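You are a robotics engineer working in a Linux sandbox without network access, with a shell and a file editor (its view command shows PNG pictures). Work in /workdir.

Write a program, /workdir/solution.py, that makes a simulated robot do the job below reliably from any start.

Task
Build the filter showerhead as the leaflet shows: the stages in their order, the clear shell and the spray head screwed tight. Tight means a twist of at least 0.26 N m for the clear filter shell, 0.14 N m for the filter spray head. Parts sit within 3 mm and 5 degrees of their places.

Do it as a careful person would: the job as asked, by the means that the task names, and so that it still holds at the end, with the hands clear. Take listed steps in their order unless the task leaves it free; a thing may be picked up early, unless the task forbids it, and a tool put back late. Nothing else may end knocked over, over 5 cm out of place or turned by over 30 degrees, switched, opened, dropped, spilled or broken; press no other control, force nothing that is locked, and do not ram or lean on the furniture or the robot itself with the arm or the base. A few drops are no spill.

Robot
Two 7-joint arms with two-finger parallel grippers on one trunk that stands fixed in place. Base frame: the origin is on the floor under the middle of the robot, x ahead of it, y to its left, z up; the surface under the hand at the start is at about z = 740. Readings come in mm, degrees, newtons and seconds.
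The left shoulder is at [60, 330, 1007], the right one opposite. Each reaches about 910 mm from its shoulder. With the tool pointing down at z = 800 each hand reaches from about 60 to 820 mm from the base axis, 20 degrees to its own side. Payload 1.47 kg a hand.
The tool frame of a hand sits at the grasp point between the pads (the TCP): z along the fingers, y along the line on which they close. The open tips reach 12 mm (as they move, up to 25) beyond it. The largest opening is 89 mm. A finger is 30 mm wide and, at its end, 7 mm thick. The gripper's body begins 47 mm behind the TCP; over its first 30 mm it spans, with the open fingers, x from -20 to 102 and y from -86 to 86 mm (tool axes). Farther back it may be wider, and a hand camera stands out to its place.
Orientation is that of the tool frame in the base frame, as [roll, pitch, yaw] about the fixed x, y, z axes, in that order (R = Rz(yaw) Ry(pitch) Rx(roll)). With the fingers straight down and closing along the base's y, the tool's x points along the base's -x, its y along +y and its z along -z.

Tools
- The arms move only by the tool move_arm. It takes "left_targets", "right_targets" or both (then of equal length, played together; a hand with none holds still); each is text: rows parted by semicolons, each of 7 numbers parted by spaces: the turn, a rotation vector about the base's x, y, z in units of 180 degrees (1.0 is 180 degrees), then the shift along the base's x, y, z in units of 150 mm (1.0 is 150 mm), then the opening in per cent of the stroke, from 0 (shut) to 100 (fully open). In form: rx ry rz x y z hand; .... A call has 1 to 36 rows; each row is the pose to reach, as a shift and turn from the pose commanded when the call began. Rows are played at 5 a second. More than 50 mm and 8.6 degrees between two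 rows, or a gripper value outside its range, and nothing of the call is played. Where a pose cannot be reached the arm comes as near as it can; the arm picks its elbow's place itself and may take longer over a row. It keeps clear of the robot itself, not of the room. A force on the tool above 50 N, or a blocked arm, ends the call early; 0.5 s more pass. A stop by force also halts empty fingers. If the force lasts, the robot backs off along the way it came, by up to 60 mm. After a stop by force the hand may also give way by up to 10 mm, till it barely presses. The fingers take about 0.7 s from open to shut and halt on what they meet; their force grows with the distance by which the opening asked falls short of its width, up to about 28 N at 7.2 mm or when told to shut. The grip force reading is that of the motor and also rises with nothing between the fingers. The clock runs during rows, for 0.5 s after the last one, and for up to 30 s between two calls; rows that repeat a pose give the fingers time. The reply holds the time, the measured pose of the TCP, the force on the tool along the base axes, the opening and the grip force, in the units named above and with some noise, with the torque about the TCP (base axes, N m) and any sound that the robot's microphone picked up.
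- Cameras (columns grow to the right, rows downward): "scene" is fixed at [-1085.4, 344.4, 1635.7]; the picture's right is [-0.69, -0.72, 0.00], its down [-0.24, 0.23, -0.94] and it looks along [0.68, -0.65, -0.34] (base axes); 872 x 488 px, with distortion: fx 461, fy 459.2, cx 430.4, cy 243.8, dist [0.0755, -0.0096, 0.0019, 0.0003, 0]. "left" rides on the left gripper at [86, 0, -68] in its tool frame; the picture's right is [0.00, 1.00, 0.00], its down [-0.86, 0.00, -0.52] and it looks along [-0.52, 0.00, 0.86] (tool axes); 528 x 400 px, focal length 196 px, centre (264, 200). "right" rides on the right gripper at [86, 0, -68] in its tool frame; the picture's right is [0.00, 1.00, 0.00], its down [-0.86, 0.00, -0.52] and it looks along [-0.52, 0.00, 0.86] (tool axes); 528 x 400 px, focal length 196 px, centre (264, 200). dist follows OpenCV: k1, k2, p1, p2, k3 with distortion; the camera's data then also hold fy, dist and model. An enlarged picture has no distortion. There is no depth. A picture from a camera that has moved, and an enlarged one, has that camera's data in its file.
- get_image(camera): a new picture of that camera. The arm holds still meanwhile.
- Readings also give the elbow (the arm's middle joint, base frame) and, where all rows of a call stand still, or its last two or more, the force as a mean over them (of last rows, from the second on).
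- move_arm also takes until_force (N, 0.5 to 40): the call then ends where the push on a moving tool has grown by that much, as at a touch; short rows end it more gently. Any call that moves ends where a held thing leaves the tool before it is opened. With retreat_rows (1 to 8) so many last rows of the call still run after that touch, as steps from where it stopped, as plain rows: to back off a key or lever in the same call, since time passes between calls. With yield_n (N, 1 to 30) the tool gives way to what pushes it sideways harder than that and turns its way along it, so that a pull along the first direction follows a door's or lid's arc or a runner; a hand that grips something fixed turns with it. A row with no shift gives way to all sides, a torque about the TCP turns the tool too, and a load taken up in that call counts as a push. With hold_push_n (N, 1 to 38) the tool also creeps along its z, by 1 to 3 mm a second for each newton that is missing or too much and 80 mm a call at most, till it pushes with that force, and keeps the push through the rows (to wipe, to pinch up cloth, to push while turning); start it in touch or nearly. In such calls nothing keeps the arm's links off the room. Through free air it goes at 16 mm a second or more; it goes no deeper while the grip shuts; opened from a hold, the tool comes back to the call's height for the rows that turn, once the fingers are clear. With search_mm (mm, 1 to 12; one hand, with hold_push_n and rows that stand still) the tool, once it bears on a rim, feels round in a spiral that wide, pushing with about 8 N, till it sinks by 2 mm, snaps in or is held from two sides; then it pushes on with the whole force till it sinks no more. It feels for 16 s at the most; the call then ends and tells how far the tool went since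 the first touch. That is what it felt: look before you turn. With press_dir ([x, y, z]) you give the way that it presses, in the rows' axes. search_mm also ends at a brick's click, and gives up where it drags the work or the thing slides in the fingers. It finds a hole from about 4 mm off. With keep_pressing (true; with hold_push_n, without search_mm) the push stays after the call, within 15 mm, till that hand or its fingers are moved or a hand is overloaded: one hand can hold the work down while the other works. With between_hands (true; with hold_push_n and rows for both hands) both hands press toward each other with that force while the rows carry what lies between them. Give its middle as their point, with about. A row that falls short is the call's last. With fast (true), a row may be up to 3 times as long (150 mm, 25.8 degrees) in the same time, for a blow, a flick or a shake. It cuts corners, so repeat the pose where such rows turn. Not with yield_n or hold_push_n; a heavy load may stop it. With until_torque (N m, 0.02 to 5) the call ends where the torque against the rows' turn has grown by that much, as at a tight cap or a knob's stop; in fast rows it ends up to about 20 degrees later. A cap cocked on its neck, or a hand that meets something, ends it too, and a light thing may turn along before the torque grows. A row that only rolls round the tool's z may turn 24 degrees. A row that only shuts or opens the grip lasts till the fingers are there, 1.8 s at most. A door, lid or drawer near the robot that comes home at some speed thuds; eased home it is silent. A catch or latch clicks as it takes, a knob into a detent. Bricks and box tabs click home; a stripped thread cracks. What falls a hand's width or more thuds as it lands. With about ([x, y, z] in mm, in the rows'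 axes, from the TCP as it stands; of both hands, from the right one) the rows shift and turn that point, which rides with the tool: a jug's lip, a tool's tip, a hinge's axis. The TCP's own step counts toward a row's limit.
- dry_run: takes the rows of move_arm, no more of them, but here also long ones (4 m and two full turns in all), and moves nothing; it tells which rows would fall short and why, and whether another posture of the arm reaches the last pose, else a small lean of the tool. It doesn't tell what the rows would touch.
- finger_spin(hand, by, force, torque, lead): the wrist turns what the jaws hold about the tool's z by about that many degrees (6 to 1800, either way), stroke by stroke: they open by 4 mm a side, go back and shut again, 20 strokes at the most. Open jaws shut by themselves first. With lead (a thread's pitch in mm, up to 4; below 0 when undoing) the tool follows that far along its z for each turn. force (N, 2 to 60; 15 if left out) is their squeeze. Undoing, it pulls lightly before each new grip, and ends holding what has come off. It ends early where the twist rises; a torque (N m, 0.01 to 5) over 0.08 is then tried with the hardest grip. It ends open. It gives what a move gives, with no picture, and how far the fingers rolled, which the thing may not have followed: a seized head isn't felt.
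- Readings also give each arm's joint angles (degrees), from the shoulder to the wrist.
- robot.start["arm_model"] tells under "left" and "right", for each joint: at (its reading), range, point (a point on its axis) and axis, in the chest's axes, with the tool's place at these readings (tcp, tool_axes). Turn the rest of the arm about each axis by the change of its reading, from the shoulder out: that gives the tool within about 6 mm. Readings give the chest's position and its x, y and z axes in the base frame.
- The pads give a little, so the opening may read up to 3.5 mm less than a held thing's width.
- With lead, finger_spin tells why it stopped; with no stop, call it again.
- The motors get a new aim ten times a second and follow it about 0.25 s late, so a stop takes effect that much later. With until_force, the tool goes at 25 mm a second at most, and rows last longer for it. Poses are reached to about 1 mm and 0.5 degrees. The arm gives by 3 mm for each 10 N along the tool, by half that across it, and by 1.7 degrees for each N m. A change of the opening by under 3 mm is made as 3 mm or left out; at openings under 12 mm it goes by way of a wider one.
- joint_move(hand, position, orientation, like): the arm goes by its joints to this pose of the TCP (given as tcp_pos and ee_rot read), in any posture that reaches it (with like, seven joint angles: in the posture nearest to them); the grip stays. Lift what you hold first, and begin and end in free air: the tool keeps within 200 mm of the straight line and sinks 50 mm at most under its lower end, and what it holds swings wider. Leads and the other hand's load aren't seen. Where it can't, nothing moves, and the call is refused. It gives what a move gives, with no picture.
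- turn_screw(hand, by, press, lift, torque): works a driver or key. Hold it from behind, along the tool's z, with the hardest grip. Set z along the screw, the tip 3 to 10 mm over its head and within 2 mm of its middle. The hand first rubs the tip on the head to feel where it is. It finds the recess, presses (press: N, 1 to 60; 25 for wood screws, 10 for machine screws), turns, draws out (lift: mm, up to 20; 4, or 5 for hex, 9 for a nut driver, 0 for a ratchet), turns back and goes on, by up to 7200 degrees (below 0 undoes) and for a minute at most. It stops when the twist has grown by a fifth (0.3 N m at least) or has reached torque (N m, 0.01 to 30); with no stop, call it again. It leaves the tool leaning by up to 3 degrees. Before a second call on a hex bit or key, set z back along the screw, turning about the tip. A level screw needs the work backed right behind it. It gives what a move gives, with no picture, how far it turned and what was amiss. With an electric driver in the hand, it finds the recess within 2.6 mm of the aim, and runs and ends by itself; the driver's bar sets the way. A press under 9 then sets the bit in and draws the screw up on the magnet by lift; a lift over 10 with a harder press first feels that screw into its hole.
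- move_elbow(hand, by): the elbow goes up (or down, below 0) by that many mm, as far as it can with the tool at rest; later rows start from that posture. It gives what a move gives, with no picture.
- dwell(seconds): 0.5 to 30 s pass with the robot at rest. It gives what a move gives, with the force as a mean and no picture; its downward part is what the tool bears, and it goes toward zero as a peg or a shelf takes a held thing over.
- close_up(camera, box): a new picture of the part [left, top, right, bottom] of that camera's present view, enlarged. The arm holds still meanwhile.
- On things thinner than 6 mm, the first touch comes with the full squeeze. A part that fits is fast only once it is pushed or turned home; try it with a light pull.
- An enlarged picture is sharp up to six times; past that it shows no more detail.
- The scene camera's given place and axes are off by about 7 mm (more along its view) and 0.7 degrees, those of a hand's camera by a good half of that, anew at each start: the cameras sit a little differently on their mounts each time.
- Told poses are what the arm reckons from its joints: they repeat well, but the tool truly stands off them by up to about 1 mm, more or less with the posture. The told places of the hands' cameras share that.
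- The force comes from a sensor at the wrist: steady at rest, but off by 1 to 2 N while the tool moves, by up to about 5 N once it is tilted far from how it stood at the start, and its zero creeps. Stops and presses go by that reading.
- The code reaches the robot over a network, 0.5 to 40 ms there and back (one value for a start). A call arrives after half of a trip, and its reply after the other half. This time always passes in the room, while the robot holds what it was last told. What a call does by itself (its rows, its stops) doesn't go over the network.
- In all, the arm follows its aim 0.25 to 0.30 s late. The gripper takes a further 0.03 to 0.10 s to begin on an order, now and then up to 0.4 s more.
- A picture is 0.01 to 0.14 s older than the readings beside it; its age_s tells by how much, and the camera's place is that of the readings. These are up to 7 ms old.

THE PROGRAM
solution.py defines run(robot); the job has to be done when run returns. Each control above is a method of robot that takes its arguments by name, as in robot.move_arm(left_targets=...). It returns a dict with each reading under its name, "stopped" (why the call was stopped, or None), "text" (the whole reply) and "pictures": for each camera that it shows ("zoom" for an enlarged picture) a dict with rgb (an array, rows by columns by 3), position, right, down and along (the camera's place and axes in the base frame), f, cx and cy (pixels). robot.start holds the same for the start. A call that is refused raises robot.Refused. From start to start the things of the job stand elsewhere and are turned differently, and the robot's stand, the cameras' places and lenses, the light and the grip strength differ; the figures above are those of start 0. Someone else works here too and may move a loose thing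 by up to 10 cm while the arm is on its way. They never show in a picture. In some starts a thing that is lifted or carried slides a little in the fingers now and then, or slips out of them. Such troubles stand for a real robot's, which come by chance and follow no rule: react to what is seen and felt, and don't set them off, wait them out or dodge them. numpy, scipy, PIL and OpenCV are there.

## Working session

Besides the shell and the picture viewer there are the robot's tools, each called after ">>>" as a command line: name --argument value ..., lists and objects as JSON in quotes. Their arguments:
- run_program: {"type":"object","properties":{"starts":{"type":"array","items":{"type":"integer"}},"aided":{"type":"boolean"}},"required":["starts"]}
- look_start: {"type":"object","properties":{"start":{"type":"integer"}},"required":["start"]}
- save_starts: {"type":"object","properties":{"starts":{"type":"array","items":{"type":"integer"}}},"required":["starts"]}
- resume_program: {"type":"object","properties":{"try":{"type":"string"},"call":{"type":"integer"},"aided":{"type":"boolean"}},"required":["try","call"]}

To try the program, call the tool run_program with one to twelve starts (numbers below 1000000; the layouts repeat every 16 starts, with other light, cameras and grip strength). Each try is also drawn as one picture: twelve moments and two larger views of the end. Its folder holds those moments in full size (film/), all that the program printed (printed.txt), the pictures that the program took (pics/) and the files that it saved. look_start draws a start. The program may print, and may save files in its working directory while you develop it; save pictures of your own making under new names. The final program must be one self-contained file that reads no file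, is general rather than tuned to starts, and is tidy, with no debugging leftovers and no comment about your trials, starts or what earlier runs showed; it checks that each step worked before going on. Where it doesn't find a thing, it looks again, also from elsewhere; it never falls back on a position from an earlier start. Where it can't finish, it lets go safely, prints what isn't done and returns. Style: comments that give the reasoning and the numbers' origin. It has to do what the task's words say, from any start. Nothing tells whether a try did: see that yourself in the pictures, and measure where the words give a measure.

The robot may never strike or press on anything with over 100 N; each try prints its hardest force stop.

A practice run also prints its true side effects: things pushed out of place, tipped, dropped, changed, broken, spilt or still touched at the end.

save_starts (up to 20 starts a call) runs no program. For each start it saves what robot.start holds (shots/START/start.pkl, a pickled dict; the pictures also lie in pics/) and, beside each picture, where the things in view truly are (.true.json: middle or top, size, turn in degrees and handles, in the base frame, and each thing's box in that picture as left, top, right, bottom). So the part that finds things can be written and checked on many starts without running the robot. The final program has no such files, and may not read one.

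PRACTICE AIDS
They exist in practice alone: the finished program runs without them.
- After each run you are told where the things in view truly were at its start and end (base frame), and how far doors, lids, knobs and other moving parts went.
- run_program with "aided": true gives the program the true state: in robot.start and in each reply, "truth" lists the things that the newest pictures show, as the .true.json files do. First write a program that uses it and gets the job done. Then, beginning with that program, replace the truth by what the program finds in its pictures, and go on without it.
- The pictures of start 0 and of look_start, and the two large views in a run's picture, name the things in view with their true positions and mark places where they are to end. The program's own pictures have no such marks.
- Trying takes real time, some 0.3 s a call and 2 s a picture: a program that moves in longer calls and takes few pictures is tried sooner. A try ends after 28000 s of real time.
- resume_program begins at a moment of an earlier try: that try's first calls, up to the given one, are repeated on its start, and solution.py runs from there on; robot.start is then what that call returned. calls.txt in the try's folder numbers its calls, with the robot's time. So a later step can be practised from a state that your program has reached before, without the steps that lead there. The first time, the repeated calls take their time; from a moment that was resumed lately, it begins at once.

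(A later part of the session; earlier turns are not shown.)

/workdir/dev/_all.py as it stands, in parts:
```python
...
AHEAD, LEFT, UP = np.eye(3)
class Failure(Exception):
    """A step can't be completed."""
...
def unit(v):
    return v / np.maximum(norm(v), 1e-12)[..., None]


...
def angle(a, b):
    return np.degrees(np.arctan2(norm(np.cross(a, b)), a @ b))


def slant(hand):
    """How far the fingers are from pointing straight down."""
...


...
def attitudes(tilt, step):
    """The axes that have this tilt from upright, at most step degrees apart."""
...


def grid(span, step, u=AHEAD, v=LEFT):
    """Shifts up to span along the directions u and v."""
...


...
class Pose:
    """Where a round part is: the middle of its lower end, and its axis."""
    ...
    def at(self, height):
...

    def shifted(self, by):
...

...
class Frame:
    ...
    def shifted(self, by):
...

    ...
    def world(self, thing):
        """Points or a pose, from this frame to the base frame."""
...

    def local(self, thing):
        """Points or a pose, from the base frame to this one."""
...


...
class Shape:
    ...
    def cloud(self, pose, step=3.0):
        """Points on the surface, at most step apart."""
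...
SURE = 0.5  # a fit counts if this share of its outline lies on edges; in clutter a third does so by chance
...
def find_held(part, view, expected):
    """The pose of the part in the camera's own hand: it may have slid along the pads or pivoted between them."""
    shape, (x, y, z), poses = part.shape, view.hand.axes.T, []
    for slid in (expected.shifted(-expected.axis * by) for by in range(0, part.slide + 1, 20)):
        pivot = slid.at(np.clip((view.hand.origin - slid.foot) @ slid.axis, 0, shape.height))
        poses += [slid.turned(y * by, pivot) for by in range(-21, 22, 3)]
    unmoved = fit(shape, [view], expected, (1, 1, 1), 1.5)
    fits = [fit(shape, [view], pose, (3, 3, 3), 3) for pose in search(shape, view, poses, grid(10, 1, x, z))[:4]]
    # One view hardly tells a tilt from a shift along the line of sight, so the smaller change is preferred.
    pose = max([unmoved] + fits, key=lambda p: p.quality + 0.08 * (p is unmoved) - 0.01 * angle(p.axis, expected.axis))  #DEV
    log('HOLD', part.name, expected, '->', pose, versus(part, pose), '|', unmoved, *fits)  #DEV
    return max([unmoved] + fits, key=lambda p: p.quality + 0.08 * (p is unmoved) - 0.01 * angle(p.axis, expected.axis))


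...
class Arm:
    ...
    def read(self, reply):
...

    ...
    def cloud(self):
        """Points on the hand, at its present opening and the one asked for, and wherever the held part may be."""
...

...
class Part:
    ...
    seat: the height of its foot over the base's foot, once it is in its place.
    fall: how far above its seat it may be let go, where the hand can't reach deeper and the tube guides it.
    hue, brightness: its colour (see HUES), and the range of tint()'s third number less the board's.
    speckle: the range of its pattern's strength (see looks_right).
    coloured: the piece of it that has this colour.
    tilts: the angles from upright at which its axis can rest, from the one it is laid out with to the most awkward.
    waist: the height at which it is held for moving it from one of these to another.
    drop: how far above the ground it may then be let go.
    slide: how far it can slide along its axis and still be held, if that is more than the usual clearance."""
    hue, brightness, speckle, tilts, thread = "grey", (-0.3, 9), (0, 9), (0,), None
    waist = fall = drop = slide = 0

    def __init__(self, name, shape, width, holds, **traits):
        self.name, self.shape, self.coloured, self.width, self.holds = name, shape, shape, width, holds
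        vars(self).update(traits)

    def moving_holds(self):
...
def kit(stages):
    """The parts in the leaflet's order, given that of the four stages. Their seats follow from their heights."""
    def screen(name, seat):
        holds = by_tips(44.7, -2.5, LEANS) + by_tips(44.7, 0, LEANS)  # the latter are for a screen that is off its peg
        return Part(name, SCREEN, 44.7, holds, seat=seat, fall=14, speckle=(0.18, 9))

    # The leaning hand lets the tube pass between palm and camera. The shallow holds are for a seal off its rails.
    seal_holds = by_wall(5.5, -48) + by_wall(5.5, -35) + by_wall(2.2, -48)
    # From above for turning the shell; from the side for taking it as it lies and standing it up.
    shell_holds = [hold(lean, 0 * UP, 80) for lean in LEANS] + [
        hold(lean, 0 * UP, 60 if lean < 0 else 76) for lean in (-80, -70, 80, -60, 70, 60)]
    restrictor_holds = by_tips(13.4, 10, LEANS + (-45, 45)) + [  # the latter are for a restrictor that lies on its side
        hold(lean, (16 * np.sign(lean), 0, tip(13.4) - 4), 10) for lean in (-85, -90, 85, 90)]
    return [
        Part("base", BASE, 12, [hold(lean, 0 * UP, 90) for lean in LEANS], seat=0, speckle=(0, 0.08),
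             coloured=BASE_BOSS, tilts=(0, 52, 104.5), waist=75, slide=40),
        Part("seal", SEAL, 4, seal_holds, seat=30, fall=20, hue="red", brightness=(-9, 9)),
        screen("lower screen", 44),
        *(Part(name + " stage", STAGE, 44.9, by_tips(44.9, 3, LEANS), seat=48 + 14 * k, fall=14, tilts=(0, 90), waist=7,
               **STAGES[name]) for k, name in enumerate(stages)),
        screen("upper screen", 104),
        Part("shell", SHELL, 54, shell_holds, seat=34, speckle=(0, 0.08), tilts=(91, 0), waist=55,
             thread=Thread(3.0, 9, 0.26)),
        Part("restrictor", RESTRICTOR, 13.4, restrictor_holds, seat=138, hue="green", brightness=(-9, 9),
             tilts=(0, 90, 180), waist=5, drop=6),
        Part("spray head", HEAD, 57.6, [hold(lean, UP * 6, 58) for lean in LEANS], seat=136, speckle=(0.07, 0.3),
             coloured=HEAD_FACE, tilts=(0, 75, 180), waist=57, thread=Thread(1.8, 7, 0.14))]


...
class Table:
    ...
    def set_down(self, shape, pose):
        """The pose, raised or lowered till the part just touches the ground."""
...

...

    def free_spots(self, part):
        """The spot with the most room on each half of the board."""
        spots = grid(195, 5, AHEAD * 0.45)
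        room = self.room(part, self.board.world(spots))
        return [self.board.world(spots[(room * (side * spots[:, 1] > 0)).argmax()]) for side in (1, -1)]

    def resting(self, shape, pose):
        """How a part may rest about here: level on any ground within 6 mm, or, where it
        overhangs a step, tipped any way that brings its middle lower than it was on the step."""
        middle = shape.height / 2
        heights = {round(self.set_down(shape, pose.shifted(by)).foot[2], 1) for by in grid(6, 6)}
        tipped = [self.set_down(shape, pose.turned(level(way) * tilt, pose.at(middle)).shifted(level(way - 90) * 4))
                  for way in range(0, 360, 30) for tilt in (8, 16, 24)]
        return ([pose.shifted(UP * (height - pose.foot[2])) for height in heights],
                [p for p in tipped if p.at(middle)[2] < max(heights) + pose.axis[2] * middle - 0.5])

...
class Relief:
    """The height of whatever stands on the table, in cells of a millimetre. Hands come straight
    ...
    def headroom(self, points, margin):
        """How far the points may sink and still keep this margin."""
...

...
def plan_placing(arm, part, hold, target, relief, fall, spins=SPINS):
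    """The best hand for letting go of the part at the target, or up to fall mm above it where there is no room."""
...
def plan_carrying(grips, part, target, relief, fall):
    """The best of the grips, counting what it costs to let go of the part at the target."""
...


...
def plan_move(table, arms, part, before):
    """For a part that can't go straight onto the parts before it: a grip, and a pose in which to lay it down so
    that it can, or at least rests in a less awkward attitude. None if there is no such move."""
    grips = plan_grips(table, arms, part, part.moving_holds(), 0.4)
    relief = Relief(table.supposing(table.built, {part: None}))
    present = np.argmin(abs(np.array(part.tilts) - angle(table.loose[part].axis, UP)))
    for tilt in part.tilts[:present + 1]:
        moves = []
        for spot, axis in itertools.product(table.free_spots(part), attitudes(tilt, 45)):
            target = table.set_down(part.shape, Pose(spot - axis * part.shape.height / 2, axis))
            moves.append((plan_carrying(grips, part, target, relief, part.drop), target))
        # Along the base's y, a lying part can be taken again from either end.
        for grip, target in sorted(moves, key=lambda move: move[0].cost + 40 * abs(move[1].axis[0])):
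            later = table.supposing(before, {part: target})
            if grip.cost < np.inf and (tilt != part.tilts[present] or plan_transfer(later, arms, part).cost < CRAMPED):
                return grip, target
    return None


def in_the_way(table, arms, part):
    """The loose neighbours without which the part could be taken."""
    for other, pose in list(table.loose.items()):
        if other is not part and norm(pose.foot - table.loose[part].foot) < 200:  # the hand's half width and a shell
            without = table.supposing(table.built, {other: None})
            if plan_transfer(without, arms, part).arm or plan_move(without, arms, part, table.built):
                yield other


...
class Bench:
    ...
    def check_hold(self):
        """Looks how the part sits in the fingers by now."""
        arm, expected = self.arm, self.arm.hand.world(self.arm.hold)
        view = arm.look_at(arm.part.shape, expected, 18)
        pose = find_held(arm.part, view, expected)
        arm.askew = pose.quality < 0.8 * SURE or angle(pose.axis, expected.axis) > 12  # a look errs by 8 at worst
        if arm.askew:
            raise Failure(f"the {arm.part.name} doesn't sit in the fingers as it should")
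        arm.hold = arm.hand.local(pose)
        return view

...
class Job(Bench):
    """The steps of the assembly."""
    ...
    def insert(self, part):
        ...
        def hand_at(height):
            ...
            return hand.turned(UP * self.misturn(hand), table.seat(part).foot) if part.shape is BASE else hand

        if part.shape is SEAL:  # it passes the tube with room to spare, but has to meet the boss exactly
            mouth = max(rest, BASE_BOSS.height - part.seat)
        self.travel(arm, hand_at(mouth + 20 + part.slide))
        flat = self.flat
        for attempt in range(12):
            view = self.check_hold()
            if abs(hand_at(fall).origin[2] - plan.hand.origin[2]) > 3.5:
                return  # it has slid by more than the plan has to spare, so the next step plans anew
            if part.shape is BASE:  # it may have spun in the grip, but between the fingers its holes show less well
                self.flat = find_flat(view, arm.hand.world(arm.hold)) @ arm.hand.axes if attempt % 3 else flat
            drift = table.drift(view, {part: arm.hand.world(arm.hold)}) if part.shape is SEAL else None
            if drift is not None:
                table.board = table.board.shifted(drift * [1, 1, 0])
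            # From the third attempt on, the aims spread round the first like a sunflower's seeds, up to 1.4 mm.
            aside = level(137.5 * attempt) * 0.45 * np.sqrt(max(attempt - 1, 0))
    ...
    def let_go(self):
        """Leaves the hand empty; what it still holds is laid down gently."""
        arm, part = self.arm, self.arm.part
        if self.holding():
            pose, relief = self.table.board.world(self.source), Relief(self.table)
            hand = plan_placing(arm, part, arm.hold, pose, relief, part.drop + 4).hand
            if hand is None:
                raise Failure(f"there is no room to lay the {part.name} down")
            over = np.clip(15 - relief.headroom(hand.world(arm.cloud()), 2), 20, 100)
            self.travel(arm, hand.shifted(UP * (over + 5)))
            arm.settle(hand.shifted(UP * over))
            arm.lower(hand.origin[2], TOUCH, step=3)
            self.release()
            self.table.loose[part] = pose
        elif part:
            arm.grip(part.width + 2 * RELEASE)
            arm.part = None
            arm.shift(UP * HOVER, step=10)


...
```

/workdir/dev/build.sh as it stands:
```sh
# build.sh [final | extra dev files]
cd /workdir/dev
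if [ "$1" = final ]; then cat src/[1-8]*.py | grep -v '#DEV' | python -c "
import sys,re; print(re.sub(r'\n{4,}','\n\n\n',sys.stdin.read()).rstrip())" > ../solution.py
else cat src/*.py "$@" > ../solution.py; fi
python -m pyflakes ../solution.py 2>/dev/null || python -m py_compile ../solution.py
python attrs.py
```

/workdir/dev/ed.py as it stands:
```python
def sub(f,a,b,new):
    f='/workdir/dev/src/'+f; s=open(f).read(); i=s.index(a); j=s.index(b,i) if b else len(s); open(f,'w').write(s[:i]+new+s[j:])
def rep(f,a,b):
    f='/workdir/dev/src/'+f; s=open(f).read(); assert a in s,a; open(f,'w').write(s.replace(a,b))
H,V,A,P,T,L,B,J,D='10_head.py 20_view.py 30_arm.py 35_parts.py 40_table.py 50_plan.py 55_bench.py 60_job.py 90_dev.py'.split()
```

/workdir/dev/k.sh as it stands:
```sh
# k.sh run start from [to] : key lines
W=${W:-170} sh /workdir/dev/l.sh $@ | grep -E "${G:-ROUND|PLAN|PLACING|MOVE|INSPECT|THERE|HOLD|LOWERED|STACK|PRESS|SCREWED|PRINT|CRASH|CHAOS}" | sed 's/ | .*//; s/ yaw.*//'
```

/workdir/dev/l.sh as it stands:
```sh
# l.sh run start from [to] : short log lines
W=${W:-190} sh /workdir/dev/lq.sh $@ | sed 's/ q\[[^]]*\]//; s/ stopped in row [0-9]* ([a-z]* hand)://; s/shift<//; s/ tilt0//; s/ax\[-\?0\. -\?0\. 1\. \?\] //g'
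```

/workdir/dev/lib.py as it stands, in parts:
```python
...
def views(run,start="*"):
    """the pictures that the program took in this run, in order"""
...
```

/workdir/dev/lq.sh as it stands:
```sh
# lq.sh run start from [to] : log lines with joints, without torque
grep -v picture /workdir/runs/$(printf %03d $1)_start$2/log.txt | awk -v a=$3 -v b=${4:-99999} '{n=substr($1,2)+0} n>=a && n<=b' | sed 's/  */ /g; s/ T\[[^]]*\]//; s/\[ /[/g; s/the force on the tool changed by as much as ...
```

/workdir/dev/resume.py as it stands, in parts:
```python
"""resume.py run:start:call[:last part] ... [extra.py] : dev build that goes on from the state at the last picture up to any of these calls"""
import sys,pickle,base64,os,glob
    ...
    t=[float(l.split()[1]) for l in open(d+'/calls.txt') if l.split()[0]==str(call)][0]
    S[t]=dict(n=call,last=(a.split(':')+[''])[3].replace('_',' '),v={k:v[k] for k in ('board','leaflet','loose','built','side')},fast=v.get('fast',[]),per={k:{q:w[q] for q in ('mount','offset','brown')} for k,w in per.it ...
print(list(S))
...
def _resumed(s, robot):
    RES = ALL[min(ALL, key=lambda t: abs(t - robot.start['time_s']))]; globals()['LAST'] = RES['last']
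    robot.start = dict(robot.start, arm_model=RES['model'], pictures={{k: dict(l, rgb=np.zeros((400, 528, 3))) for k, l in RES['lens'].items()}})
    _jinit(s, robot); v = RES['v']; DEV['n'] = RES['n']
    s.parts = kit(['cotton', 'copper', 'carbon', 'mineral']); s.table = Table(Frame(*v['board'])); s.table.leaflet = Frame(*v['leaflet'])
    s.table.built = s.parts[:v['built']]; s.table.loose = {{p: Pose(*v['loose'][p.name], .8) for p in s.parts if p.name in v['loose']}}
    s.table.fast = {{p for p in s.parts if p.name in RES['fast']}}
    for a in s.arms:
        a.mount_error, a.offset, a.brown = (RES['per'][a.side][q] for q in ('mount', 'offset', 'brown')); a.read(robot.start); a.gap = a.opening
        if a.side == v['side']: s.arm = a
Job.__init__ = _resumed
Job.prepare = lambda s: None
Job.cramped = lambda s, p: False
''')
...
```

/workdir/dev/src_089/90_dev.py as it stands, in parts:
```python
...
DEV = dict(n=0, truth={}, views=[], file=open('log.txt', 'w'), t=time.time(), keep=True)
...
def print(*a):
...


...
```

```bash
cd /workdir/dev; python - <<'EOF'
from ed import *
rep(V,'''    for slid in (expected.shifted(-expected.axis * by) for by in range(0, part.slide + 1, 20)):
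''','''    # It slides downward: along the fingers as it is lifted, along its axis once it is upright, or in between.
    ways = unit(np.linspace(-expected.axis, z, 1 + int(angle(-expected.axis, z) / 34)))
    for slid in [expected] + [expected.shifted(way * by) for way in ways for by in range(20, part.slide + 1, 20)]:
''')
rep(P,"tilts=(91, 0), waist=55,\n","tilts=(91, 0), waist=55, slide=20,\n")
rep(P,"slide: how far it can slide along its axis and still be held, if that is more than the usual clearance.","slide: how far it can slide in the fingers and still be held, if that is more than the usual clearance.")
rep(B,"arm.askew = pose.quality < 0.8 * SURE or","arm.askew = pose.quality < SURE or")
rep(J,"if abs(hand_at(fall).origin[2] - plan.hand.origin[2]) > 3.5:","if (abs(hand_at(fall).origin - plan.hand.origin) > [7, 7, 3.5]).any():")
rep(J,'''            hand = plan_placing(arm, part, arm.hold, pose, relief, part.drop + 4).hand
            if hand is None:
                raise Failure(f"there is no room to lay the {part.name} down")
''','''            pose, hand = plan_laying(self.table, arm, self.table.board.world(self.source))
''')
rep(J,'''            pose, relief = self.table.board.world(self.source), Relief(self.table)
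''','')
rep(J,"over = np.clip(15 - relief.headroom(hand.world(arm.cloud()), 2), 20, 100)","over = np.clip(15 - Relief(self.table).headroom(hand.world(arm.cloud()), 2), 20, 100)")
rep(L,'''        moves = []
        for spot, axis in itertools.product(table.free_spots(part), attitudes(tilt, 45)):
            target = table.set_down(part.shape, Pose(spot - axis * part.shape.height / 2, axis))
            moves.append((plan_carrying(grips, part, target, relief, part.drop), target))
''','''        moves = [(plan_carrying(grips, part, pose, relief, part.drop), pose) for pose in table.free_places(part, tilt)]
''')
rep(L,'''def in_the_way(''','''def plan_laying(table, arm, wanted):
    """A pose in which to lay the held part down, if need be another than the wanted one, and the hand for it.
    Where the fingers would meet the ground first, it has to drop the rest: half a pad's length at most."""
    part, relief = arm.part, Relief(table)
    poses = [wanted] + table.free_places(part, angle(wanted.axis, UP))
    for fall, pose in itertools.product((part.drop + 4, 21), poses):
        plan = plan_placing(arm, part, arm.hold, pose, relief, fall)
        if plan.arm:
            return pose, plan.hand
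    raise Failure(f"there is no room to lay the {part.name} down")


def in_the_way(''')
sub(T,'    def free_spots(','    def resting(','''    def free_places(self, part, tilt):
        """Poses with this tilt in which the part rests at the roomiest spot of either half of the board."""
        spots = grid(195, 5, AHEAD * 0.45)
        room = self.room(part, self.board.world(spots))
        spots = [self.board.world(spots[(room * (side * spots[:, 1] > 0)).argmax()]) for side in (1, -1)]
        return [self.set_down(part.shape, Pose(spot - axis * part.shape.height / 2, axis))
                for spot in spots for axis in attitudes(tilt, 45)]

''')
EOF
grep -n free_spots src/*; cat > t57.py <<'EOF'
from lib import *
import _all,time
_all.log=lambda *a:None
KN={p.name:p for p in kit(['cotton','copper','carbon','mineral'])}
for run in (90,91):
  for d in sorted(glob.glob(f'/workdir/runs/{run:03d}_*')):
    for v in views(run,d.split('start')[1]):
        i=v.info
        if i['why']=='check_hold' and i['part'] in('shell',):
            p=KN[i['part']]; e=v.hand.world(Pose(*i['hold'])); t=time.time(); q=find_held(p,v,e)
            print(d[-3:],v.n,p.name,'slant',round(slant(v.hand)),'moved',(q.foot-e.foot).round(1),'q',round(q.quality,2),'err',(q.at(p.shape.height/2)-i['truths'][p.name]['centre']).round(1),round(time.time()-t,1))
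EOF
OMP_NUM_THREADS=1 python t57.py
```

```text
612 409 shell slant 80 moved [-0.  -0.3 -0.5] q 0.79 err [-0.1  0.  -0.2] 1.1
613 419 shell slant 60 moved [ 0.2  0.4 -0.3] q 0.94 err [0.6 0.6 1.1] 0.7
618 369 shell slant 80 moved [ 0.2 -0.   0.2] q 0.8 err [ 0.2 -0.5  0.7] 0.9
619 444 shell slant 80 moved [-0.5  0.1 -0.2] q 0.81 err [-0.7  0.6 -0.3] 1.0
700 394 shell slant 80 moved [ 0.2 -0.   0.2] q 0.87 err [ 0.3  1.6 -1. ] 1.2
701 424 shell slant 80 moved [0.2 0.5 0.3] q 0.68 err [ 0.4  0.3 -0.5] 0.8
702 382 shell slant 80 moved [ 0.3 -1.1  0.3] q 0.78 err [-0.4  0.5  0.2] 0.9
703 407 shell slant 81 moved [-0.7  0.1 -0. ] q 0.84 err [-1.1  0.3 -1. ] 1.0
704 400 shell slant 80 moved [ 0.3 -0.9  0.1] q 0.67 err [0.7 0.4 0.6] 0.9
705 367 shell slant 80 moved [ 0.4 -0.5  0.1] q 0.74 err [-0.  -0.5  0.5] 0.8
706 395 shell slant 30 moved [ 0.6 -0.3 -0.1] q 0.81 err [0.1 0.5 0.5] 0.6
707 359 shell slant 70 moved [-0.8  0.1 -0.4] q 0.82 err [-1.2 -0.1 -0.3] 1.0
708 394 shell slant 79 moved [ 0.2 -0.2  0.3] q 0.75 err [-0.3  0.7  0. ] 0.8
709 468 shell slant 60 moved [ 0.4 -0.2  0.2] q 0.9 err [-0.3  0.7 -0.6] 0.7
710 370 shell slant 80 moved [-0.2 -0.9 -0.4] q 0.68 err [-0.1 -0.4  0.7] 1.0
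711 410 shell slant 80 moved [ 0.4  0.1 -0.1] q 0.8 err [ 0.9 -0.2 -0.3] 1.2
712 357 shell slant 80 moved [ 0.8 -0.2  0.1] q 0.82 err [ 0.1 -0.1 -1.6] 0.9
713 446 shell slant 80 moved [ 0.6 -0.2 -0. ] q 0.76 err [ 0.5  0.4 -0.6] 1.1
714 349 shell slant 80 moved [ 5.8 20.4  1.1] q 0.72 err [ 0.6 -0.2  0.1] 0.9
714 354 shell slant 80 moved [ 8.4 35.  -1.7] q 0.54 err [ 0.6 -0.3 -2.1] 0.9
715 397 shell slant 80 moved [-0.6 -0.7 -0.1] q 0.78 err [-1.   0.5 -0.1] 1.1
716 381 shell slant 80 moved [ 0.7 -1.6  0. ] q 0.79 err [ 0.4 -0.6  0.8] 1.1
717 445 shell slant 80 moved [-0.2  0.4  0.1] q 0.69 err [-0.2 -0.8 -0.1] 1.0
718 375 shell slant 80 moved [ 0.4 -0.6  0.4] q 0.7 err [-0.5  0.1  0.4] 0.9
719 420 shell slant 60 moved [ 0.1 -0.5 -0.2] q 0.91 err [-0.4 -0.7 -0.3] 0.8
```

```bash
cd /workdir/dev; python - <<'EOF'
s=open('resume.py').read()
s=s.replace("S[t]=dict(n=call,","S[t]=dict(held=v['hold'] and (v['part'],v['hold'],[w['loose'][v['part']] for w in V if w['loose'] and v['part'] in w['loose']][-1]),n=call,")
s=s.replace("        if a.side == v['side']: s.arm = a\n","""        if a.side == v['side']: s.arm = a
    if RES['held']:
        name, h, src = RES['held']; s.arm.part = next(p for p in s.parts if p.name == name); s.arm.hold = Pose(*h); s.arm.gap = 0; s.source = s.table.board.local(Pose(*src))
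""")
open('resume.py','w').write(s)
EOF
cat > x12.py <<'EOF'


_adv = Job.advance
def _advance(s, p):
    Job.advance = _adv
    if DEV['n'] == 354:
        s.arm.askew = True; raise Failure('test')
    _adv(s, p)
Job.advance = _advance
EOF
python resume.py 91:714:347:shell 91:714:354:shell x12.py
```

```text
unknown attrs: []
unused: [] []
[561.7, 570.8]
```

>>> resume_program --try "091_start714" --call 347 --aided true

```text
start 714: the program ran to its end; ended at 681 s after 59 calls; force stops 0; side effects: none; picture: runs/092_start714/film.png
truly, at the start (base frame, mm): shower filter base middle [505.0, -43.0, 809.0], turned -83.0 degrees; filter housing seal middle [409.0, 185.0, 757.0], turned -90.0 degrees; steel filter screen middle [409.0, 275.0, 758.0], turned -90.0 degrees; cotton filter stage middle [485.0, -213.0, 753.0], turned 39.0 degrees; copper filter stage middle [624.0, 266.0, 755.0], turned -17.0 degrees; carbon filter stage middle [373.0, -79.0, 755.0], turned -25.0 degrees; mineral filter stage middle [499.0, 334.0, 753.0], turned 104.0 degrees; steel filter screen middle [409.0, -155.0, 758.0], turned -90.0 degrees; flow restrictor middle [396.0, -23.0, 757.0], turned 153.0 degrees; clear filter shell middle [627.0, 44.0, 776.0], turned 65.0 degrees; filter spray head middle [642.0, 363.0, 772.0], turned -166.0 degrees; brown work board middle [494.0, 60.0, 752.0], turned -90.0 degrees
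truly, at the end (base frame, mm): shower filter base middle [519.0, 60.0, 809.0], turned -93.0 degrees; filter housing seal middle [520.0, 60.0, 780.0], turned -95.0 degrees; steel filter screen middle [519.0, 60.0, 854.0], turned -102.0 degrees; cotton filter stage middle [520.0, 60.0, 803.0], turned 37.0 degrees; copper filter stage middle [519.0, 60.0, 817.0], turned -21.0 degrees; carbon filter stage middle [519.0, 60.0, 831.0], turned -30.0 degrees; mineral filter stage middle [520.0, 60.0, 845.0], turned 97.0 degrees; steel filter screen middle [519.0, 59.0, 794.0], turned -93.0 degrees; flow restrictor middle [396.0, -23.0, 757.0], turned 153.0 degrees; clear filter shell middle [519.0, 60.0, 837.0], turned -125.0 degrees; filter spray head middle [642.0, 363.0, 772.0], turned -166.0 degrees; brown work board middle [494.0, 60.0, 752.0], turned -90.0 degrees; shower filter leaflet middle [822.0, 73.0, 873.0], turned -91.0 degrees
#404 The shell is tightened with 0.50 N m.
406 calls 7 pictures 250 s, cpu 7
```

>>> resume_program --try "091_start714" --call 354 --aided true

```text
start 714: the program ran to its end; ended at 728 s after 79 calls; force stops 0; side effects: none; picture: runs/093_start714/film.png
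truly, at the start (base frame, mm): shower filter base middle [505.0, -43.0, 809.0], turned -83.0 degrees; filter housing seal middle [409.0, 185.0, 757.0], turned -90.0 degrees; steel filter screen middle [409.0, 275.0, 758.0], turned -90.0 degrees; cotton filter stage middle [485.0, -213.0, 753.0], turned 39.0 degrees; copper filter stage middle [624.0, 266.0, 755.0], turned -17.0 degrees; carbon filter stage middle [373.0, -79.0, 755.0], turned -25.0 degrees; mineral filter stage middle [499.0, 334.0, 753.0], turned 104.0 degrees; steel filter screen middle [409.0, -155.0, 758.0], turned -90.0 degrees; flow restrictor middle [396.0, -23.0, 757.0], turned 153.0 degrees; clear filter shell middle [627.0, 44.0, 776.0], turned 65.0 degrees; filter spray head middle [642.0, 363.0, 772.0], turned -166.0 degrees; brown work board middle [494.0, 60.0, 752.0], turned -90.0 degrees
truly, at the end (base frame, mm): shower filter base middle [519.0, 60.0, 809.0], turned -93.0 degrees; filter housing seal middle [520.0, 60.0, 780.0], turned -95.0 degrees; steel filter screen middle [519.0, 60.0, 854.0], turned -99.0 degrees; cotton filter stage middle [519.0, 60.0, 803.0], turned 36.0 degrees; copper filter stage middle [519.0, 59.0, 817.0], turned -21.0 degrees; carbon filter stage middle [519.0, 60.0, 831.0], turned -27.0 degrees; mineral filter stage middle [519.0, 60.0, 845.0], turned 103.0 degrees; steel filter screen middle [519.0, 60.0, 794.0], turned -94.0 degrees; flow restrictor middle [396.0, -23.0, 757.0], turned 153.0 degrees; clear filter shell middle [519.0, 60.0, 837.0], turned -125.0 degrees; filter spray head middle [642.0, 363.0, 772.0], turned -166.0 degrees; brown work board middle [494.0, 60.0, 752.0], turned -90.0 degrees; shower filter leaflet middle [822.0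, 73.0, 873.0], turned -91.0 degrees
#354 shell: test.
#431 The shell is tightened with 0.51 N m.
433 calls 10 pictures 306 s, cpu 10
```

```bash
cd /workdir/dev
sh l.sh 93 714 354 366 | grep -v -e still -e frame | cut -c1-170; sh k.sh 91 715 465 580 | cut -c1-170 | grep -v candidate | head -30
```

```text
#354 _resumed l t570 p[523.1 69.2 954. ] w75 tilt80 F[0.9 0.8 -0.2] op53.1 g26.9 1.28 times; it has an f, cx and cy of its own
#354 _resumed r t570 p[329.5 -430.2 1066.4] w60 F[0.2 -0.3 0.2] op52.8 g0.1 1.28 times; it has an f, cx and cy of its own
#354 PRINT Trouble with the shell: test.
#355 follow<travel<let_go<build l t575 p[634.2 61.3 965.6] w64 tilt11 F[-0.2 -0.1 -0.7] op53.1 g27.2
#356 follow<travel<let_go<build l t578 p[634.2 61. 875.4] w64 tilt12 F[-0.4 0. -0.7] op53.1 g27.2
#357 follow<settle<let_go<build l t578 p[634.4 61.9 870.9] w64 tilt11 F[-0.2 -0.3 -0.6] op53.1 g27.0
#358 settle<let_go<build l t580 p[634.3 60.7 870.4] w64 tilt11 F[-0.5 0.2 -0.4] op53.1 g27.2
#359 settle<let_go<build l t581 p[634.4 61.7 870.2] w64 tilt11 F[-0.4 -0.4 -0.4] op53.1 g27.3
#360 lower<let_go<build l t587 p[634.5 61.4 796. ] w64 tilt12 F[-0.5 -0.1 0.4] op53.1 g27.2 (force)
#361 lower<let_go<build l t588 p[634.6 61.4 796. ] w64 tilt12 F[-0.5 -0.2 0.1] op53.1 g27.4 (force)
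#362 grip<release<let_go l t590 p[634.5 61.4 796. ] w64 tilt12 F[-0.5 -0.2 0.1] op62.4 g0.1
#363 release<let_go<build l t592 p[634. 61.7 867.9] w64 tilt12 F[-0.2 -0.1 0.3] op62.4 g0.0
#364 follow<travel<overlook<survey l t595 p[495.2 353.9 1087.7] w90 tilt28 F[-0.6 -0.4 0.3] op62.4 g0.1
#365 follow<travel<overlook<survey r t597 p[494.1 -236.1 1087.6] w90 tilt28 F[0.6 -0.4 -0.1] op52.8 g0.1
#470 PLAN spray head left 23 hold [0. 0. 64.] ax[0. 0. -1.] q0.00 winding 90 gap 75.6
#472 INSPECT spray head [572.1 64.1 747.8] q0.76 -> [567.8 65.4 748. ] q0.09 ERR[11.8 76.4 0.5] true tilt 180
#472 PRINT Trouble with the spray head: it isn't where it was.
#474 STACK spray head [1.26 -0.05 17.27] [470.4 -39.5 901.3] ax[-0.01 0. 1. ] q0.06 ERR[-81.9 -10.5 153.8] true tilt 180
#477 STACK spray head [1.05 1.25 19.12] [470.1 -38.3 903.1] ax[-0. -0.01 1. ] q0.07 ERR[-81.9 -9.5 155.6] true tilt 180
#479 STACK spray head [-0.21 0.55 4.95] [468.9 -38.9 889. ] ax[0.01 0.01 1. ] q0.13 ERR[-82.9 -9.6 141.5] true tilt 180
#488 ROUND spray head [466.2 -29.3 884.4] ax[0.79 -0.01 0.61] q0.34 ERR[-60.1 -0.5 124.2] true tilt 180
#511 ROUND spray head [551.8 -28.5 813.4] ax[-0. -0. -1.] q0.55 ERR[-0.3 0.5 0.9] true tilt 180
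#513 STACK restrictor [1.1 0.74 1.17] [470.2 -38.8 887.2] q0.96 ERR[0.2 1.2 1.2] true tilt 0
#513 PRINT The restrictor is in its place.
#529 MOVE spray head [527.3 -265.9 762.5] ax[0. 0.97 0.26] q0.00
#530 PLAN spray head right 190 hold [38.4 0. -11.2] ax[-0.87 0. 0.5 ] q0.00 winding 75 gap 66.6
#532 INSPECT spray head [551.5 -27.7 812.9] ax[-0. -0. -1.] q0.74 -> [552.2 -28.3 812.7] ax[-0. 0. -1.] q0.81 ERR[0.2 0.7 0.2] true tilt 180
#541 THERE [-0.17 0.18 0.08] [552.1 -28.2 812.8] ax[-0. 0. -1.] q0.81 ERR[0. 0.9 0.3] true tilt 180
#563 MOVE spray head [527.3 -234.5 748. ] q0.00
#564 PLAN spray head right 84 hold [-49.4 0. 39.8] ax[0.87 0. -0.5 ] q0.00 winding 90 gap 75.6
#566 INSPECT spray head [527.3 -265.4 762.6] ax[0.01 0.97 0.26] q0.75 -> [527.6 -265.7 762.7] ax[0.01 0.97 0.26] q0.88 ERR[-0.1 0.7 0. ] true tilt 75
#569 THERE [-0.19 -0.08 -0.03] [527.4 -265.8 762.6] ax[0.01 0.97 0.26] q0.93 ERR[-0.2 0.7 -0. ] true tilt 75
```

```bash
cd /workdir; sh dev/build.sh final; cp solution.py dev/final_093.py; rm -rf dev/src_093; cp -r dev/src dev/src_093; awk 'length>120' solution.py; sh dev/build.sh
```

```text
unknown attrs: ['Refused', 'start']
unused: [] []
unknown attrs: []
unused: [] []
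```

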